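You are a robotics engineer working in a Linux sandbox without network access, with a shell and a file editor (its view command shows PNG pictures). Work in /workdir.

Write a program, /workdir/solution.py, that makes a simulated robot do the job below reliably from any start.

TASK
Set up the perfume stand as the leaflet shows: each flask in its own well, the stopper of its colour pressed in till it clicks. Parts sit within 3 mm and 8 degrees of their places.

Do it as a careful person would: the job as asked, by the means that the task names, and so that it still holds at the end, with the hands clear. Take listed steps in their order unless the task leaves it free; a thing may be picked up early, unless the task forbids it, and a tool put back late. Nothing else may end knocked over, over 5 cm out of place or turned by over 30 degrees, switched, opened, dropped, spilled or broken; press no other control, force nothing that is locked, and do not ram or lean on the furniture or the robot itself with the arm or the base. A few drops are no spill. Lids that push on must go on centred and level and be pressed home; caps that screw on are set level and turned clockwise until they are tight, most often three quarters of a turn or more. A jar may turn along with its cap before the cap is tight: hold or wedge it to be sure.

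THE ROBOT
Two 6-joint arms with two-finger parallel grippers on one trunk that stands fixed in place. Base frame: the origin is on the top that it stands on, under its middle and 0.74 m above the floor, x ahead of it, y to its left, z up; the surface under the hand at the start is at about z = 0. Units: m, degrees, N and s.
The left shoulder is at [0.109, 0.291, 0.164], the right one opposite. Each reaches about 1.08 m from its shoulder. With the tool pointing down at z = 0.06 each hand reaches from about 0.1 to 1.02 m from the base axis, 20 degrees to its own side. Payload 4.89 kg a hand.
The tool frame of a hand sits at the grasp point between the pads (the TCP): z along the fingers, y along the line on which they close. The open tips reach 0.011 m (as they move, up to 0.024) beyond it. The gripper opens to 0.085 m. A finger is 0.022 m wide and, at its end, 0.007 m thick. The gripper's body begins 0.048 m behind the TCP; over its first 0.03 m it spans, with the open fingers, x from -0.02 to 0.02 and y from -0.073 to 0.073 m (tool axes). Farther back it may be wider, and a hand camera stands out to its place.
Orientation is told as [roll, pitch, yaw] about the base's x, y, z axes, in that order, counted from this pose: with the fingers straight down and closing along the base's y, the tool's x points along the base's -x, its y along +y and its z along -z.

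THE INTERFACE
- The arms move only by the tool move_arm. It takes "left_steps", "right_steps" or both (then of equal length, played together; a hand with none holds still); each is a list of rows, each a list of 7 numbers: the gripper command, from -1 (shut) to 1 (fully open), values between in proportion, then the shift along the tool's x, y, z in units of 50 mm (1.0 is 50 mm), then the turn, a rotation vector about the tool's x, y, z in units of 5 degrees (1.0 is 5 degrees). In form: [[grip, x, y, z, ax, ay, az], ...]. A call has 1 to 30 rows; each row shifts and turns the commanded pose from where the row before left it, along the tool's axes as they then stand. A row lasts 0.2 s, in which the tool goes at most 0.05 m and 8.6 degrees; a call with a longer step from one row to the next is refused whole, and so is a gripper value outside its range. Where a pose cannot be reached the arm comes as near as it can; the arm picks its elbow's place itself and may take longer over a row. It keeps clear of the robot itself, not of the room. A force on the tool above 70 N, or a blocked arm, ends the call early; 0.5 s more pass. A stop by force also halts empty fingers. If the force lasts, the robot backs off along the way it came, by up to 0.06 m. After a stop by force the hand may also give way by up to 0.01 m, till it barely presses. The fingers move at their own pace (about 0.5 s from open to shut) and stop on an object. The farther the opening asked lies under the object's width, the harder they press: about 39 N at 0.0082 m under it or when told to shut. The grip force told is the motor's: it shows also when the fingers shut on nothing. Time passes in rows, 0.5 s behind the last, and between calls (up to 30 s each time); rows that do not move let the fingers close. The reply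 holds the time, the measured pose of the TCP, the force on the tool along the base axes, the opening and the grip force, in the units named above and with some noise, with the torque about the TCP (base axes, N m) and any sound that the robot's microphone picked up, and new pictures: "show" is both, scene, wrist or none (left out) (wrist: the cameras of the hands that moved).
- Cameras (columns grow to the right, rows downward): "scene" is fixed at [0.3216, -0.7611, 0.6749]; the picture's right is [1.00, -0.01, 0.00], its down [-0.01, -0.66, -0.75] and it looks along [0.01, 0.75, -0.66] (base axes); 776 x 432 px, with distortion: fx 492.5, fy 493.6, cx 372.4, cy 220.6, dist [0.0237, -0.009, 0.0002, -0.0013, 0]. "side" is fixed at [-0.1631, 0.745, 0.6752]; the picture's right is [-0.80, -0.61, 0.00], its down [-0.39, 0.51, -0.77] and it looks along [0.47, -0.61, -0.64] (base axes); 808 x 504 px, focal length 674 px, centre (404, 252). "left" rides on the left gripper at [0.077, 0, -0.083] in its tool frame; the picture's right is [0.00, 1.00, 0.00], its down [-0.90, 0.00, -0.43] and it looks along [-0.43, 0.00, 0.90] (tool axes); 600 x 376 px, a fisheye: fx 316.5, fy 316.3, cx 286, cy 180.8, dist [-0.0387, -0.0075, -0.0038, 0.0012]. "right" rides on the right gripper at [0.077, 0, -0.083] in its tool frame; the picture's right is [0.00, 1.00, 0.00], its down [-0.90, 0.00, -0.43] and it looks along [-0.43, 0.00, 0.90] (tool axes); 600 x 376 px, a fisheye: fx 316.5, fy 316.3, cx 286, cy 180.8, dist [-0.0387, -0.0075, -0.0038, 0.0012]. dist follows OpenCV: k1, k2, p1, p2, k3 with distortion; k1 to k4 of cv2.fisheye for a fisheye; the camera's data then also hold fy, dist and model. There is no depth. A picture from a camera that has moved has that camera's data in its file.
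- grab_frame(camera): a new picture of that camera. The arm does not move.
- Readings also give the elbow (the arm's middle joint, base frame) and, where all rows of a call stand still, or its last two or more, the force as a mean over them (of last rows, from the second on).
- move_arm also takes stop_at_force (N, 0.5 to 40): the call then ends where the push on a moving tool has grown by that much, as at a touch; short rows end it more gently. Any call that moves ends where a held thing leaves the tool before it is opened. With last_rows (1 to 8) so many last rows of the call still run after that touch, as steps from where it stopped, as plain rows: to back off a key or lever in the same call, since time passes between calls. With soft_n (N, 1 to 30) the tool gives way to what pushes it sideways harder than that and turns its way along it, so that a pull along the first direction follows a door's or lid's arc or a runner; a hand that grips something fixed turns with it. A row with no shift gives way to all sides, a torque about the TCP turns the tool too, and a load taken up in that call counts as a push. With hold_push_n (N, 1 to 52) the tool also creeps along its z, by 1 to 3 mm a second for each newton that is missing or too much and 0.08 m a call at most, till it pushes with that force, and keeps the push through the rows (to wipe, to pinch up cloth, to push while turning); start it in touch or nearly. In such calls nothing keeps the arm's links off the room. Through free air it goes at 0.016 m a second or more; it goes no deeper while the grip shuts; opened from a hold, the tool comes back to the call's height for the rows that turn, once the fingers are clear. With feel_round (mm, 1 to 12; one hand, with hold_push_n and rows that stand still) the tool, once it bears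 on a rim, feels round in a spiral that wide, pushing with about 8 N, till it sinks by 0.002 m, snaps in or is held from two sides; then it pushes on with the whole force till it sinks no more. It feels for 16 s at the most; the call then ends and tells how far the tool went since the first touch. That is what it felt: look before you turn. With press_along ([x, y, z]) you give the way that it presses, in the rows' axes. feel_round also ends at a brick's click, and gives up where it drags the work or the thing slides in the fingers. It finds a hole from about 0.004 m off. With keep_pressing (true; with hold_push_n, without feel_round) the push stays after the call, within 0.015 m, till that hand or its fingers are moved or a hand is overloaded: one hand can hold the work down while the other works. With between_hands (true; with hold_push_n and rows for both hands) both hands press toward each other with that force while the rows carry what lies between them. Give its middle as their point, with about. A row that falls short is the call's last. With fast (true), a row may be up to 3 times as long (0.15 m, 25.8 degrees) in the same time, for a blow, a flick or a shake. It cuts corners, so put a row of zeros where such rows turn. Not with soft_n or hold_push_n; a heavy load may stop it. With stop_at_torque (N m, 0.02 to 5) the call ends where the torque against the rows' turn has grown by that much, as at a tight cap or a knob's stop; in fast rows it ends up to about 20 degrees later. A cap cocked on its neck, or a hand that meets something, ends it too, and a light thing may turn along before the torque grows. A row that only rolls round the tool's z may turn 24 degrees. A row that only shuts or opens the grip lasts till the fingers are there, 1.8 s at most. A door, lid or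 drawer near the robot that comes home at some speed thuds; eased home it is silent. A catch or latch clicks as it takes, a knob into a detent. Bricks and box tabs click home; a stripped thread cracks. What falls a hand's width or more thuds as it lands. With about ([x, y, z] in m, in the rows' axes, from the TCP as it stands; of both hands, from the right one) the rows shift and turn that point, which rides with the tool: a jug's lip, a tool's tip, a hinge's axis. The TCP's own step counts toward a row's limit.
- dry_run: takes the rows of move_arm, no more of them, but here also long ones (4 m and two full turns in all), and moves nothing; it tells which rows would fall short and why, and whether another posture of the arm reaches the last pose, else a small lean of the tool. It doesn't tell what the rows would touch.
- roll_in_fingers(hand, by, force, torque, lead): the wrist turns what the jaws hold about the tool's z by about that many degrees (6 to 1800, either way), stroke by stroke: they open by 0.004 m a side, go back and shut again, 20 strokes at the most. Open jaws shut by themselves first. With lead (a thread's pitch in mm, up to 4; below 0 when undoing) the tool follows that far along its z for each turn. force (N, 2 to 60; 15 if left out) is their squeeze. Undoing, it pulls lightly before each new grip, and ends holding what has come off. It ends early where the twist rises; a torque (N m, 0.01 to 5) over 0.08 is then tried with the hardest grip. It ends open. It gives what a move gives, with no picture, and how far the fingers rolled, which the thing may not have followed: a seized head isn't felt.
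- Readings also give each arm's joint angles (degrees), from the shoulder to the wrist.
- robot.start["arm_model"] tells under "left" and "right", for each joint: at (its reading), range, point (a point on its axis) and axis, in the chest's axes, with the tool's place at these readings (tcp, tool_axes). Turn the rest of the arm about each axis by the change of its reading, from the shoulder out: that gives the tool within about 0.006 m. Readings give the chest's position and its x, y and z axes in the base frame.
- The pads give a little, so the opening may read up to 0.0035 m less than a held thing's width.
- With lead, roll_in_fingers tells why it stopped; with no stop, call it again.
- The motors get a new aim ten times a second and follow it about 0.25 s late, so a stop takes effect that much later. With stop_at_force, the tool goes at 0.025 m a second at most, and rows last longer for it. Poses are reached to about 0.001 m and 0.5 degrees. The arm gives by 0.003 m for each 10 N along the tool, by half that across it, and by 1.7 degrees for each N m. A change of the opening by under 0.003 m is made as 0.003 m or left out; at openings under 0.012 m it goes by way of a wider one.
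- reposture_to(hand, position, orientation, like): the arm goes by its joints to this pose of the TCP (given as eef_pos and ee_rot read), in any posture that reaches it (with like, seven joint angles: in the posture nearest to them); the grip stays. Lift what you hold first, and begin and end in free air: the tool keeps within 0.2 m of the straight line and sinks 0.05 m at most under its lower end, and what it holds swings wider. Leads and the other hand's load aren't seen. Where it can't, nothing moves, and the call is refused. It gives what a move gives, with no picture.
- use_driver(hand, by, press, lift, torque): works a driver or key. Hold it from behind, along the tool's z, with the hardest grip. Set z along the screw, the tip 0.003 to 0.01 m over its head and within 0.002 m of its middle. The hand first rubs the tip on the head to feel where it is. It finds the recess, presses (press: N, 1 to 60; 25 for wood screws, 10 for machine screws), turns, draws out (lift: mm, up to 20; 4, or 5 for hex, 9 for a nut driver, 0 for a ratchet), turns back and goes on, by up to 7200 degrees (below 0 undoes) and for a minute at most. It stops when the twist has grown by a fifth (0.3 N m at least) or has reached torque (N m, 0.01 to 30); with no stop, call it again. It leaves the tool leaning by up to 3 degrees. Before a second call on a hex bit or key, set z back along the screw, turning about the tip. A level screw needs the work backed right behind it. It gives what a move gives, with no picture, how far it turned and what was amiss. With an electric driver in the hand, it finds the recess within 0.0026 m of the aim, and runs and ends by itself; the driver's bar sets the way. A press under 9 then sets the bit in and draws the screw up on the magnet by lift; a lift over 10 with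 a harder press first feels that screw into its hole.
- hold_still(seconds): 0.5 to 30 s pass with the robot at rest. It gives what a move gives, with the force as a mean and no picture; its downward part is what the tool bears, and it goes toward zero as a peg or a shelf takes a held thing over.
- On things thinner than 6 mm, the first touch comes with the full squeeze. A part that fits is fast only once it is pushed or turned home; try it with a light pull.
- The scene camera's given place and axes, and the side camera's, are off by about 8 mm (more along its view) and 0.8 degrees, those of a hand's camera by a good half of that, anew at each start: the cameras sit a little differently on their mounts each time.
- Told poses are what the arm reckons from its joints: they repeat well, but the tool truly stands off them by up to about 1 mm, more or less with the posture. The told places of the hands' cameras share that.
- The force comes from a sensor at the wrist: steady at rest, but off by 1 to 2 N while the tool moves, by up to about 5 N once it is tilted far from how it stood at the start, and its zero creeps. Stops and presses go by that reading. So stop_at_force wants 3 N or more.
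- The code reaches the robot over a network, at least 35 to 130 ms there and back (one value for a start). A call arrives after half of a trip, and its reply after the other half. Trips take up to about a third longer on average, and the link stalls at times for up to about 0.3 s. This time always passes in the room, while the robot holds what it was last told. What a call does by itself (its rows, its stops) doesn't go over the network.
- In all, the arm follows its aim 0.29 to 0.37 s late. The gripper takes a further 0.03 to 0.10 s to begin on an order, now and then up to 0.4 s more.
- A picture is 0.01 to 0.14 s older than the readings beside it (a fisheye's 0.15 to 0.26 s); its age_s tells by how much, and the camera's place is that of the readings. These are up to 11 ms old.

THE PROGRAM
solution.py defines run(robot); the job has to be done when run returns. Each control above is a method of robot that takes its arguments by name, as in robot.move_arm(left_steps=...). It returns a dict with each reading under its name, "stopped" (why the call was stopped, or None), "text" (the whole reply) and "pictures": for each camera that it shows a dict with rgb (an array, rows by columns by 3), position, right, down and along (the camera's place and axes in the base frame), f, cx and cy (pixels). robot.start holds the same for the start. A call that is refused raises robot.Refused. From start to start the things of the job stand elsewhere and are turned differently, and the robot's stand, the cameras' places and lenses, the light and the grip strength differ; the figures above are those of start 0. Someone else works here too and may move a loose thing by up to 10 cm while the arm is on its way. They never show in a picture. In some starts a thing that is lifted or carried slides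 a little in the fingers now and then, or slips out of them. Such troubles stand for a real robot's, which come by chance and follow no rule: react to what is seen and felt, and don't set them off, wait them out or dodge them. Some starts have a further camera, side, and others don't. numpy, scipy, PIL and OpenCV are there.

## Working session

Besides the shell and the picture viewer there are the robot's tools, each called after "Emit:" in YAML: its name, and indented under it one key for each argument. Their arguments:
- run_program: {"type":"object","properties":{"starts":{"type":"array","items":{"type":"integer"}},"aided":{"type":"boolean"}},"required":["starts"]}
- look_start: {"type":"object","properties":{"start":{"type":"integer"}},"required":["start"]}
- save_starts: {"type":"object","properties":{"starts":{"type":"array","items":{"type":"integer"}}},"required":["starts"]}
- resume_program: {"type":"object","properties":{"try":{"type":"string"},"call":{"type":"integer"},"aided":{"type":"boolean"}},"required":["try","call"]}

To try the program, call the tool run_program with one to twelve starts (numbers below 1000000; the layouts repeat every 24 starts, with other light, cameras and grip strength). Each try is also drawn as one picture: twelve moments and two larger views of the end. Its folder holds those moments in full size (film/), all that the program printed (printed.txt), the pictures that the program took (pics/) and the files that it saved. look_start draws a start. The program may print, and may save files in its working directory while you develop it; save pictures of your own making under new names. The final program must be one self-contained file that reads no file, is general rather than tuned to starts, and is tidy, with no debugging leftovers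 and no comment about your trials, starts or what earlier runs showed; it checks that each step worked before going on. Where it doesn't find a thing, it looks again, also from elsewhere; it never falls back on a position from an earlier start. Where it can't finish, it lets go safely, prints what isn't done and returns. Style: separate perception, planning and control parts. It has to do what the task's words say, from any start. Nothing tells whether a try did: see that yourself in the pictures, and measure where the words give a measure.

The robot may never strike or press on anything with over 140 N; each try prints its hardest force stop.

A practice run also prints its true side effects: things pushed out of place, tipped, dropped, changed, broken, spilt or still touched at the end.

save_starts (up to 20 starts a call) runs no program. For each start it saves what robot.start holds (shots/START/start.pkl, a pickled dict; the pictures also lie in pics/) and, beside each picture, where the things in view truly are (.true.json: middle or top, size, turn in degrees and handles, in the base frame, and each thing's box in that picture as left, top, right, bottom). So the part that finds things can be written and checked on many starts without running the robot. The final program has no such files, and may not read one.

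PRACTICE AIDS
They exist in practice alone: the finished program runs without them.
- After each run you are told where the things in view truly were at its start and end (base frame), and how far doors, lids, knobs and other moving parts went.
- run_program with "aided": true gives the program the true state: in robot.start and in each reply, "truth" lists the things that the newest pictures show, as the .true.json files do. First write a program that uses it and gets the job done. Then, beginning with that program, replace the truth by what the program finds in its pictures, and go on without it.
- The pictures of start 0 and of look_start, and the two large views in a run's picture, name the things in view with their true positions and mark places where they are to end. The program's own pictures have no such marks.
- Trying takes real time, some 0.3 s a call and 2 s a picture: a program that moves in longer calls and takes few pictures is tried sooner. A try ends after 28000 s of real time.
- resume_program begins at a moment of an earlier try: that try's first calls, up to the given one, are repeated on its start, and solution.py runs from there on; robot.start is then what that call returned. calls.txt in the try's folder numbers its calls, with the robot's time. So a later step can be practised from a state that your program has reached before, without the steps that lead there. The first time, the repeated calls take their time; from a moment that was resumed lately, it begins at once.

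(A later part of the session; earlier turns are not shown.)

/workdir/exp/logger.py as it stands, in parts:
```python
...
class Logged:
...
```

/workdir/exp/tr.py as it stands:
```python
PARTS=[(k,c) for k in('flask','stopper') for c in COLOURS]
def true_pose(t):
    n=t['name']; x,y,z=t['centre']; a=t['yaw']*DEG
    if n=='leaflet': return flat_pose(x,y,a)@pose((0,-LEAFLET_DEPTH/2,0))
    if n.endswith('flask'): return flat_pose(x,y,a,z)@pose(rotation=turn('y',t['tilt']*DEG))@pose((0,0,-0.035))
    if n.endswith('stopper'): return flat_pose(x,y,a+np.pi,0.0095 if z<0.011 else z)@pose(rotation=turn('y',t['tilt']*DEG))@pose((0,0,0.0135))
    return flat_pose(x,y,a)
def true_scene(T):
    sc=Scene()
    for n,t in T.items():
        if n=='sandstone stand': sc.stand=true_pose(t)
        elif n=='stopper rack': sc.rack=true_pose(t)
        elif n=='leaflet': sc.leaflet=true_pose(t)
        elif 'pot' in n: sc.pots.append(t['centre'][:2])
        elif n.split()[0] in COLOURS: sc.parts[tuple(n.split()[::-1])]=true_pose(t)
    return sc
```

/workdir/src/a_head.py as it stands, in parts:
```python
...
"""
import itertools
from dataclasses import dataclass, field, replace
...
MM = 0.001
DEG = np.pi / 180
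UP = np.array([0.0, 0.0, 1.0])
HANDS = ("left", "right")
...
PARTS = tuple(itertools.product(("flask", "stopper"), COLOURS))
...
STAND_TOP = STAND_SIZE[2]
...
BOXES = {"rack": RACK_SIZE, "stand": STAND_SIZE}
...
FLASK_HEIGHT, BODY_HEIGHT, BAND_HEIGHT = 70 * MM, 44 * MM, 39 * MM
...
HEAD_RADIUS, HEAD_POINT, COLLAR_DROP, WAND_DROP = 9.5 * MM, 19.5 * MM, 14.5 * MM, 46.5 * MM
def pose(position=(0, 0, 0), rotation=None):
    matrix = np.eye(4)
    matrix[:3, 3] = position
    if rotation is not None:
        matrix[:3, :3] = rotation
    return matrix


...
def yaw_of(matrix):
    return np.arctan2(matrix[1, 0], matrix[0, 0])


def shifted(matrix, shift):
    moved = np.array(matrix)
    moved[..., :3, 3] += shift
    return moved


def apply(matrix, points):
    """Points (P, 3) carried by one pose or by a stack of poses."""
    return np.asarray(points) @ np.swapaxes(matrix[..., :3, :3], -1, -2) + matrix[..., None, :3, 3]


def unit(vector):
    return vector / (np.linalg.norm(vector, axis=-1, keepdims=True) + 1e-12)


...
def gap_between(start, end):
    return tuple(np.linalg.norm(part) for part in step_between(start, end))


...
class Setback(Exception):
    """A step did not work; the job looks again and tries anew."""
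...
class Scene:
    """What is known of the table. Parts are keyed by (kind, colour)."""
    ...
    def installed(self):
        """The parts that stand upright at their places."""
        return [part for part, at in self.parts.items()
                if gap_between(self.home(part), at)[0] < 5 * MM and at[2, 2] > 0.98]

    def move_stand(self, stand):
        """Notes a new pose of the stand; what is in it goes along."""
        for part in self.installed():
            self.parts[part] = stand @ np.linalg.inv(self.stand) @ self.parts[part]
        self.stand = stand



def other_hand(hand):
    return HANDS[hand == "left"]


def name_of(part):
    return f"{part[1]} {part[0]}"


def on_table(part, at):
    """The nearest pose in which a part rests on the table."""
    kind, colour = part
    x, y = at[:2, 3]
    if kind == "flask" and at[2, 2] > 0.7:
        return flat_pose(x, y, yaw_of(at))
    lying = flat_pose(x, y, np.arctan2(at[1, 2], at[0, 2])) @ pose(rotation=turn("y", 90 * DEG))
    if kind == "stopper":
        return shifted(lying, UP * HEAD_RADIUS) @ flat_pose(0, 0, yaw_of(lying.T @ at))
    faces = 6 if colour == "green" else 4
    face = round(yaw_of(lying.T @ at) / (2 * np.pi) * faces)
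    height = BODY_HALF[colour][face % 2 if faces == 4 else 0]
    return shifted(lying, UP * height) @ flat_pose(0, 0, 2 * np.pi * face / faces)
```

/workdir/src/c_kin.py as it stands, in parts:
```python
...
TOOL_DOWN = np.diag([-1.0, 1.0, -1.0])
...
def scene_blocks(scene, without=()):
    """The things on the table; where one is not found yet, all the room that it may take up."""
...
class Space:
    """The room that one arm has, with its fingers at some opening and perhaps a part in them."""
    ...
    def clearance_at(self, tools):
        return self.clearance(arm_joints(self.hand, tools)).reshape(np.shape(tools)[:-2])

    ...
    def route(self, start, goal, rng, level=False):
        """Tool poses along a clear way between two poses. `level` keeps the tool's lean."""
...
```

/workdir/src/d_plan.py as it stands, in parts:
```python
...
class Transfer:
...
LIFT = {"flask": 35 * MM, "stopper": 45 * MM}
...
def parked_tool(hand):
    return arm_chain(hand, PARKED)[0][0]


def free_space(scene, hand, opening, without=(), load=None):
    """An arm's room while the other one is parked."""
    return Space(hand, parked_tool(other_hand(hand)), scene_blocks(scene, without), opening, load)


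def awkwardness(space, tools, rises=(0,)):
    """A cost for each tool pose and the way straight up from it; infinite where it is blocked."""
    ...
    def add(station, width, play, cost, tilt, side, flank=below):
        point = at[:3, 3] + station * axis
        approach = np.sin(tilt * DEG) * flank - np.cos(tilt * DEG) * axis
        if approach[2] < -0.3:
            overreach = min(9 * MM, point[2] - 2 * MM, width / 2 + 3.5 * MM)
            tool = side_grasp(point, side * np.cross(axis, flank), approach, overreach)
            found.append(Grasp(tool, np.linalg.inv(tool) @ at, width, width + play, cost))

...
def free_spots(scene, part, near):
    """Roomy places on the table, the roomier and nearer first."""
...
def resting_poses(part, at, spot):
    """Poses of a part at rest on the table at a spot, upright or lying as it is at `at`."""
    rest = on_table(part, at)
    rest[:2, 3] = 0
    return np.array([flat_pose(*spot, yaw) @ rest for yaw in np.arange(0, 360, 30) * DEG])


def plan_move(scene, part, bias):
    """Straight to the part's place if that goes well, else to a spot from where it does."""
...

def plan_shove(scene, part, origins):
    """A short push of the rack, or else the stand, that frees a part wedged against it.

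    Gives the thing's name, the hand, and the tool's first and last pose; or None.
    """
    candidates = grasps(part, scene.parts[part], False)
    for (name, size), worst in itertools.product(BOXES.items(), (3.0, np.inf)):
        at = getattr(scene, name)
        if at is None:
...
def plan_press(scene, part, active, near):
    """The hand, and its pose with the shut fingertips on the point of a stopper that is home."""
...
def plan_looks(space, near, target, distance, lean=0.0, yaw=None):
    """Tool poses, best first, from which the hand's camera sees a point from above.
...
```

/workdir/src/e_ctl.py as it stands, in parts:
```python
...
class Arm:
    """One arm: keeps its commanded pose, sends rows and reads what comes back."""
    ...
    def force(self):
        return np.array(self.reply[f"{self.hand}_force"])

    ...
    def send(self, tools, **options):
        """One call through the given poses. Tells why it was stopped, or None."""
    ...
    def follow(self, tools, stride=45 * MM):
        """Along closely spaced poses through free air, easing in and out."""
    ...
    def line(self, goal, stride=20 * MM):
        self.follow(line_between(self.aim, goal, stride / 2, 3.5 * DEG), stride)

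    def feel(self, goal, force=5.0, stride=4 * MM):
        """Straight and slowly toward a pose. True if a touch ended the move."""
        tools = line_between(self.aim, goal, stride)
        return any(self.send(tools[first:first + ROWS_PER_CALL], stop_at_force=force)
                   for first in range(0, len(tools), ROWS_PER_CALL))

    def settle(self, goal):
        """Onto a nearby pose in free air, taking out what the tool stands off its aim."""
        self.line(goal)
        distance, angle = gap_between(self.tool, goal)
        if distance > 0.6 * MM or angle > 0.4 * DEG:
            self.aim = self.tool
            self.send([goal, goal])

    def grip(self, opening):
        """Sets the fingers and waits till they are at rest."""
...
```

```bash
cd /workdir && cat > src/f_job.py <<'E'
# ======================================================================================
# THE JOB
# ======================================================================================

SAFE_HEIGHT = 0.38
TRAVEL_OPENING = 33 * MM
SURVEY_POINTS = ((0.42, 0.36), (0.44, 0.06), (0.2, 0.04), (0.24, 0.32))  # on the left hand's side
CLOSE_RANGE, SURVEY_RANGE = 0.18, 0.48
PRESS_LIMIT = 55.0
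TRIES_PER_PART = 10


class Job:
    """The steps of the job, each checked, and what to do when one of them fails."""

    def __init__(self, robot):
        self.robot = robot
        self.arms = {hand: Arm(robot, hand) for hand in HANDS}
        self.arm = self.arms["right"]
        self.mounts = {hand: Mount() for hand in HANDS}
        self.scene = Scene()
        self.origins = {}
        self.held = None
        self.done = set()
        self.tries = dict.fromkeys(PARTS, 0)
        self.mishaps = []
        self.rng = np.random.default_rng(0)

    # ---- getting about

    def space(self, without=()):
        other = self.arms[other_hand(self.arm.hand)]
        opening = self.arm.width if self.held else max(self.arm.width, self.arm.opening)
        return Space(self.arm.hand, other.aim, scene_blocks(self.scene, without), opening, self.held)

    def travel(self, goal):
        try:
            self.arm.follow(self.space().route(self.arm.aim, goal, self.rng, bool(self.held)),
                            30 * MM if self.held else 45 * MM)
        except Setback:
            self.mishaps.append((self.arm.hand, goal))
            raise

    def park(self):
        self.travel(parked_tool(self.arm.hand))

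    def use(self, hand):
        """Only one arm works at a time; the other one is parked."""
        if hand != self.arm.hand:
            self.park()
            self.arm = self.arms[hand]

    def bias(self, hand, tools):
        """Keep to the arm at work, and away from poses at which something has gone wrong."""
        cost = np.full(len(tools), 0.0 if hand == self.arm.hand else 0.5)
        for other, tool in self.mishaps:
            apart = np.abs(tools - tool)
            alike = (apart[:, :3, 3].max(axis=1) < 0.06) & (apart[:, :3, :3].max(axis=(1, 2)) < 0.2)
            cost += 1.5 * alike * (other == hand)
        return cost

    # ---- looking

    def view(self):
        picture = self.arm.picture()
        return View(picture, self.mounts[self.arm.hand], self.arm.tool, self.arm.width)

    def look(self, target, distance, lean=0.0, yaw=None):
        for tool in plan_looks(self.space(), self.arm.aim, np.array(target), distance, lean, yaw):
            with contextlib.suppress(Setback):
                self.travel(tool)
                return self.view()
        raise Setback(f"the {self.arm.hand} hand finds no place to look from")

    def survey(self, scatter=0.0):
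        """Views of the table on the working arm's side; `scatter` varies where from."""
        side = 1 if self.arm.hand == "left" else -1
        views = []
        for x, y in SURVEY_POINTS:
            dx, dy, lean, yaw = scatter * self.rng.uniform(-1, 1, 4) * (0.08, 0.1, 0.5, np.pi)
            with contextlib.suppress(Setback):
                views.append(self.look((x + dx, side * y + dy, 0), SURVEY_RANGE, abs(lean), yaw))
        return views

    def survey_all(self, scatter=0.0):
        views = self.survey(scatter)
        self.use(other_hand(self.arm.hand))
        return views + self.survey(scatter)

    def prepare(self):
        """Clears the arms away, finds the things, and measures how each hand's camera sits."""
        for arm in self.arms.values():
            arm.line(shifted(arm.aim, UP * max(0.0, SAFE_HEIGHT - arm.aim[2, 3])), 40 * MM)
            arm.grip(TRAVEL_OPENING)
        self.use("left")
        views = []
        for attempt in range(3):
            views += self.survey_all(scatter=float(attempt > 0))
            self.scene = read_scene(views)
            if self.scene.stand is not None and self.scene.leaflet is not None:
                break
        if self.scene.stand is None:
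            raise Setback("the stand is not found")
        for hand in (self.arm.hand, other_hand(self.arm.hand)):
            self.use(hand)
            stand = self.scene.stand
            close = [self.look(stand[:3, 3] + UP * STAND_TOP, distance, lean * DEG,
                               yaw_of(stand) + yaw * DEG)
                     for distance, lean, yaw in ((0.19, 0, 90), (0.32, 15, 20), (0.19, 0, -90),
                                                 (0.26, 30, -60))]
            self.scene.stand = calibrate(close, stand)
            views += close
        self.scene = read_scene(views, self.scene.stand)
        self.origins = {name: getattr(self.scene, name) for name in BOXES}

    def search(self, part, near):
        """Looks for a part around where it last was, then over the whole table."""
        self.scene.parts.pop(part, None)
        views = []
        for attempt in range(near is None, 3):
            if attempt == 0:
                yaw = self.rng.uniform(-np.pi, np.pi)
                views += [self.look((*near[:2], 0.02), 0.3, 15 * DEG, yaw + k * 120 * DEG)
                          for k in range(3)]
            else:
                views += self.survey_all(scatter=attempt - 1.0)
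            self.review(views, part)
            if part in self.scene.parts:
                return
        self.tries[part] += TRIES_PER_PART // 3
        raise Setback(f"the {name_of(part)} is not found")

    def review(self, views, part):
        found = find_part(views, self.scene, part)
        if found is not None:
            self.scene.parts[part] = found

    def examine(self, part):
        """Measures a part's pose from close above."""
        for _ in range(2):
            at = self.scene.parts.get(part)
            if at is not None:
                found = track_part([self.look(middle_of(part, at), CLOSE_RANGE)], self.scene, part, at)
                if found is not None:
                    self.scene.parts[part] = found
                    return
            self.search(part, None if at is None else at[:3, 3])
        raise Setback(f"the {name_of(part)} is not seen from close by")

    # ---- taking and setting down

    def pick(self, part, grasp):
        arm, tool = self.arm, grasp.tool
        arm.grip(grasp.opening)
        self.travel(shifted(tool, UP * LIFT[part[0]]))
        self.confirm(part)
        if arm.feel(tool):
            self.mishaps.append((arm.hand, tool))
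            raise Setback(f"the fingers touched something on the way to the {name_of(part)}")
        self.confirm(part)
        arm.grip(max(0.0, grasp.width - (9 * MM if grasp.width < 30 * MM else 4 * MM)))
        if abs(arm.width - grasp.width) > 2.5 * MM:
            raise Setback(f"the fingers did not close on the {name_of(part)}")
        self.held = part, np.linalg.inv(arm.tool) @ self.scene.parts.pop(part)
        arm.line(shifted(tool, UP * LIFT[part[0]]), 12 * MM)
        self.check_load(self.view())

    def confirm(self, part):
        """Is the part still where it was measured?"""
        at = self.scene.parts[part]
        found = track_part([self.view()], self.scene, part, at)
        if found is None or gap_between(at, found)[0] > 3 * MM:
            raise Setback(f"the {name_of(part)} is no longer where it was")

    def check_load(self, view):
        """Measures how the part now sits in the fingers."""
        part, in_hand = self.held
        found = track_held(view, part, in_hand)
        if found is None:
            raise Setback(f"the {name_of(part)} does not sit well in the fingers")
        self.held = part, found

    def hover_over_home(self, part, goal):
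        """Brings the held part over its place, by sight. Gives the tool pose that puts it there."""
        on_stand = np.linalg.inv(self.scene.stand) @ goal

        def hover():
            place = self.scene.stand @ on_stand @ np.linalg.inv(self.held[1])
            return shifted(place, UP * LIFT[part[0]])

        for _ in range(4):
            self.travel(hover())
            view = self.view()
            self.check_load(view)
            stand = track_stand([view], self.scene, self.held)
            if stand is None:
                raise Setback("the stand is no longer where it was")
            self.scene.move_stand(stand)
            distance, angle = gap_between(self.arm.tool, hover())
            if distance < 4 * MM and angle < 5 * DEG:
                self.arm.settle(hover())
                return shifted(hover(), -UP * LIFT[part[0]])
        raise Setback(f"the {name_of(part)} does not come to rest over its place")

    def release(self, at, opening):
        part, _ = self.held
        self.held = None
        self.scene.parts[part] = at
        self.arm.grip(opening)
        self.arm.line(shifted(self.arm.aim, UP * LIFT[part[0]]), 15 * MM)

    def lay_down(self, goal, opening):
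        part, in_hand = self.held
        place = goal @ np.linalg.inv(in_hand)
        self.travel(shifted(place, UP * LIFT[part[0]]))
        self.arm.feel(shifted(place, -UP * 0.5 * MM), 4.0, 3 * MM)
        self.release(goal, opening)

    def seat_flask(self, part, plan):
        arm = self.arm
        for _ in range(3):
            place = self.hover_over_home(part, plan.goal)
            arm.feel(shifted(place, -UP * 5 * MM), 5.0, 3 * MM)
            if (arm.tool - place)[2, 3] > 4 * MM:
                arm.send([arm.aim] * 3, hold_push_n=8, feel_round=4)
                arm.aim = arm.tool
            if (arm.tool - place)[2, 3] < 4 * MM:
                self.release(place @ self.held[1], plan.grasp.opening)
                return
            arm.line(shifted(place, UP * LIFT["flask"]), 12 * MM)
        raise Setback(f"the {name_of(part)} does not go into its well")

    def insert_stopper(self, part, plan):
        arm = self.arm
        for _ in range(3):
            place = self.hover_over_home(part, plan.goal)
            arm.feel(shifted(place, UP * 3 * MM), 4.0, 3 * MM)
            if (arm.tool - place)[2, 3] < 16 * MM:
                self.view()
                self.release(place @ self.held[1], plan.grasp.opening)
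                return
            arm.line(shifted(place, UP * LIFT["stopper"]), 12 * MM)
        raise Setback(f"the {name_of(part)} does not go into the neck")

    def press(self, part):
        """Presses a stopper that stands in its flask till it clicks."""
        hand, tool = plan_press(self.scene, part, self.arm.hand, self.arm.aim)
        self.use(hand)
        arm, above = self.arm, shifted(tool, UP * 20 * MM)
        self.travel(above)
        self.confirm(part)
        arm.grip(0.0)
        free = arm.force[2]
        if arm.feel(shifted(tool, UP * 3 * MM), 5.0, 3 * MM):
            raise Setback(f"the {name_of(part)} stands too high")
        clicked = False
        while not clicked and arm.force[2] - free < PRESS_LIMIT:
            if arm.send([shifted(arm.aim, -UP * 2 * MM)] * 2) or (arm.tool - tool)[2, 3] < -5 * MM:
                raise Setback(f"the fingertips did not bear on the {name_of(part)}")
            clicked = "snap" in arm.heard or "click" in arm.heard
        print(name_of(part), clicked, arm.force[2] - free, (arm.tool - tool)[2, 3])
        arm.line(above, 10 * MM)
        arm.grip(TRAVEL_OPENING)
        self.confirm(part)

    def make_room(self, part):
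        shove = plan_shove(self.scene, part, self.origins)
        if shove is None:
            raise Setback(f"no hand can take the {name_of(part)}")
        name, hand, first, last = shove
        self.use(hand)
        self.arm.grip(20 * MM)
        self.travel(shifted(first, UP * 0.04))
        if not self.arm.feel(first):
            self.arm.feel(last, 20.0)
        self.arm.line(shifted(self.arm.aim, unit((first - last)[:3, 3]) * 6 * MM))
        self.arm.line(shifted(self.arm.aim, UP * 0.04))
        at = getattr(self.scene, name)
        views = [self.look(at[:3, 3], 0.28, 15 * DEG, yaw_of(at) + yaw * DEG) for yaw in (90, -90)]
        update_boxes(views, self.scene)

    # ---- the order of things

    def advance(self, part):
        """Takes a part one step toward being done."""
        if part in self.scene.parts and part not in self.scene.installed():
            plan = plan_move(self.scene, part, self.bias)
            self.use(plan.hand if plan else self.arm.hand)
        self.examine(part)
        if part in self.scene.installed():
            if part[0] == "stopper":
                self.press(part)
            self.done.add(part)
            return
        plan = plan_move(self.scene, part, self.bias)
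        if plan is None:
            self.make_room(part)
            return
        self.use(plan.hand)
        self.pick(part, plan.grasp)
        if not plan.to_insert:
            self.lay_down(plan.goal, plan.grasp.opening)
        elif part[0] == "flask":
            self.seat_flask(part, plan)
        else:
            self.insert_stopper(part, plan)

    def next_part(self):
        """Flasks before stoppers; among them, the one that is easiest to get at."""
        def effort(part):
            if part in self.scene.installed():
                return -1
            plan = plan_move(self.scene, part, self.bias) if part in self.scene.parts else None
            return (plan.cost if plan else 50) + max(0, self.tries[part] - 3)

        for kind in ("flask", "stopper"):
            due = [part for part in PARTS if part[0] == kind and part not in self.done
                   and self.tries[part] < TRIES_PER_PART
                   and (kind == "flask" or ("flask", part[1]) in self.done)]
            if due:
                return min(due, key=effort)
        return None

    def recover(self):
        """Frees the hand after a setback: what it still holds is set down on the table."""
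        arm = self.arm
        arm.send([arm.aim] * 2)
        if self.held and arm.width < arm.opening + 1.5 * MM:
            part, in_hand = self.held
            self.scene.parts[part] = on_table(part, arm.tool @ in_hand)
            self.held = None
        if not self.held:
            arm.grip(max(arm.width + 6 * MM, 20 * MM) if arm.width > arm.opening + MM else arm.opening)
        rises = [shifted(arm.aim, UP * rise) for rise in (0.01, 0.03, 0.05)]
        arm.line(rises[np.argmax(self.space().clearance_at(rises))], 12 * MM)
        if self.held:
            part, in_hand = self.held
            at = arm.tool @ in_hand
            goal = plan_set_down(self.scene, self.arm.hand, part, in_hand, at, arm.width)
            self.lay_down(goal, arm.width + 10 * MM)
        arm.grip(TRAVEL_OPENING)

    def work(self):
        while part := self.next_part():
            self.tries[part] += 1
            try:
                self.advance(part)
            except (Setback, self.robot.Refused) as setback:
                print(f"Trying again: {setback}.")
                self.recover()


def run(robot):
    job = Job(robot)
    try:
        job.prepare()
        job.work()
        job.park()
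    except (Setback, robot.Refused) as setback:
        print(f"Stopped: {setback}.")
    missing = [name_of(part) for part in PARTS if part not in job.done]
    print("Not done: " + ", ".join(missing) + "." if missing else "The perfume stand is set up.")
E
sed -i 's/^import itertools/import contextlib\nimport itertools/' src/a_head.py
python - <<'E'
s=open('/workdir/src/d_plan.py').read()
a=s.index('def plan_shove')
s=s[:a]+'''def plan_set_down(scene, hand, part, in_hand, at, width):
    """A pose on the table in which a held part can be left: a flask upright if it can be."""
    space = free_space(scene, hand, width + 10 * MM)
    lying = pose(rotation=TOOL_DOWN) @ in_hand
    for like in (np.eye(4), lying) if part[0] == "flask" else (lying,):
        for spot in free_spots(scene, part, at[:3, 3])[::3]:
            goals = resting_poses(part, like, spot)
            costs = awkwardness(space, goals @ np.linalg.inv(in_hand), (0, LIFT[part[0]]))
            if costs.min() < 3:
                return goals[costs.argmin()]
    raise Setback(f"there is no place to set the {name_of(part)} down")


'''+s[a:]
open('/workdir/src/d_plan.py','w').write(s)
s=open('/workdir/src/a_head.py').read()
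s=s.replace('''def on_table(part, at):''','''def middle_of(part, at):
    return at[:3, 3] + at[:3, 2] * (BAND_HEIGHT if part[0] == "flask" else -COLLAR_DROP)


def on_table(part, at):''')
open('/workdir/src/a_head.py','w').write(s)
E
cat > exp/aid.py <<'E'
class Mount: pass
class View:
    def __init__(s,*a): pass
def read_scene(views,stand=None): return true_scene(LOG.T)
def calibrate(v,s): return true_pose(LOG.T['sandstone stand'])
def track_stand(v,sc,held=None): return true_pose(LOG.T['sandstone stand'])
def update_boxes(v,sc): t=true_scene(LOG.T); sc.rack=t.rack; sc.move_stand(t.stand)
def find_part(v,sc,part): return true_pose(LOG.T[name_of(part)])
def track_part(v,sc,part,at):
    t=LOG.T[name_of(part)]
    if part[0]=='flask': return true_pose(t)
    d=np.array(t['centre'])-apply(at,[(0,0,-.0135)])[0]; d[2]=0
    if np.linalg.norm(d)<0.012 and abs(t['tilt']-np.degrees(np.arccos(min(1,at[2,2]))))<15: return shifted(at,d)
def track_held(v,part,in_hand):
    t=LOG.T[name_of(part)]; at=JOB.arm.tool@in_hand
    d=np.array(t['centre'])-apply(at,[(0,0,-.0135 if part[0]=='stopper' else .035)])[0]; dt=t['tilt']-np.degrees(np.arccos(min(1,at[2,2])))
    if np.linalg.norm(d)>0.0018 or abs(dt)>2: print('  slid',LOG.n,part,np.round(JOB.arm.tool[:3,:3].T@d*1000,1),'tilt',round(dt),'yaw',t['yaw'],round(yaw_of(at)/DEG))
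    return np.linalg.inv(JOB.arm.tool)@shifted(at,d*(np.linalg.norm(d)>0.0018))
E
cat > exp/hook.py <<'E'
_run=run; _init=Job.__init__
def _i(s,r):
    global JOB; JOB=s; _init(s,r)
Job.__init__=_i
def run(robot):
    global LOG; LOG=Logged(robot); _run(LOG)
E
sed -i '/^PARTS=/d' exp/tr.py
cat src/a_head.py src/c_kin.py src/d_plan.py src/e_ctl.py src/f_job.py exp/tr.py exp/logger.py exp/aid.py exp/hook.py > solution.py
```

```text
(no output)
```

Emit:
run_program:
  starts: [2,6]
  aided: true

```text
start 2: the program ran to its end; ended at 529 s after 361 calls; force stops 0; side effects: none; picture: runs/012_start2/film.png
truly, at the start (base frame, m): sandstone stand middle [0.322, -0.002, 0.018], turned -69.0 degrees; red flask middle [0.433, 0.35, 0.035], turned 170.0 degrees; orange flask middle [0.14, 0.294, 0.035], turned -38.0 degrees; green flask middle [0.168, 0.122, 0.035], turned -116.0 degrees; blue flask middle [0.127, 0.241, 0.035], turned -7.0 degrees; red stopper middle [0.248, -0.208, 0.01], turned -75.0 degrees; orange stopper middle [0.349, -0.482, 0.01], turned -144.0 degrees; green stopper middle [0.38, -0.348, 0.01], turned -106.0 degrees; blue stopper middle [0.39, -0.259, 0.01], turned 70.0 degrees; leaflet middle [0.595, 0.051, 0.133], turned -83.0 degrees; clay pot middle [0.66, 0.49, 0.046], turned -90.0 degrees; stopper rack middle [0.3, -0.33, 0.02], turned -90.0 degrees; clay pot middle [0.64, -0.55, 0.046], turned -90.0 degrees
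truly, at the end (base frame, m): sandstone stand middle [0.322, -0.002, 0.018], turned -69.0 degrees; red flask middle [0.292, 0.099, 0.054], turned 111.0 degrees; orange flask middle [0.317, 0.034, 0.054], turned -69.0 degrees; green flask middle [0.343, -0.032, 0.054], turned -129.0 degrees; blue flask middle [0.367, -0.098, 0.054], turned -69.0 degrees; red stopper middle [0.292, 0.099, 0.09], turned -159.0 degrees; orange stopper middle [0.317, 0.034, 0.09], turned -32.0 degrees; green stopper middle [0.343, -0.032, 0.09], turned -57.0 degrees; blue stopper middle [0.367, -0.098, 0.09], turned -50.0 degrees
  slid 155 ('flask', 'orange') [ 0.  -1.2  4.1] tilt 0 yaw -71.0 -69
red stopper True 23.8 9.999999999998899e-05
orange stopper True 31.8 -0.00040000000000001146
green stopper True 14.299999999999999 -0.00010000000000001674
blue stopper True 22.8 9.999999999998899e-05
The perfume stand is set up.

start 6: the program ran to its end; ended at 533 s after 353 calls; force stops 0; side effects: none; picture: runs/012_start6/film.png
truly, at the start (base frame, m): sandstone stand middle [0.279, 0.071, 0.018], turned -169.0 degrees; red flask middle [0.171, 0.312, 0.035], turned 4.0 degrees; orange flask middle [0.387, 0.219, 0.035], turned -109.0 degrees; green flask middle [0.246, 0.318, 0.035], turned 57.0 degrees; blue flask middle [0.223, 0.187, 0.035], turned 162.0 degrees; red stopper middle [0.359, -0.081, 0.01], turned -80.0 degrees; orange stopper middle [0.199, -0.26, 0.01], turned 94.0 degrees; green stopper middle [0.399, -0.077, 0.01], turned -99.0 degrees; blue stopper middle [0.373, -0.168, 0.01], turned -40.0 degrees; leaflet middle [0.616, 0.066, 0.133], turned -85.0 degrees; clay pot middle [0.64, -0.45, 0.046], turned -90.0 degrees; clay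 pot middle [0.66, 0.59, 0.046], turned -90.0 degrees; stopper rack middle [0.22, -0.181, 0.02], turned -71.0 degrees
truly, at the end (base frame, m): sandstone stand middle [0.279, 0.071, 0.018], turned -169.0 degrees; red flask middle [0.384, 0.083, 0.054], turned -20.0 degrees; orange flask middle [0.315, 0.07, 0.054], turned -169.0 degrees; green flask middle [0.246, 0.057, 0.054], turned 71.0 degrees; blue flask middle [0.178, 0.044, 0.054], turned -169.0 degrees; red stopper middle [0.384, 0.083, 0.09], turned -88.0 degrees; orange stopper middle [0.315, 0.07, 0.09], turned -90.0 degrees; green stopper middle [0.246, 0.057, 0.09], turned -12.0 degrees; blue stopper middle [0.178, 0.044, 0.09], turned -33.0 degrees
blue stopper True 19.2 -0.00010000000000001674
red stopper True 20.3 -0.0005000000000000282
green stopper True 20.0 -0.00010000000000001674
orange stopper True 15.5 9.999999999998899e-05
The perfume stand is set up.
```

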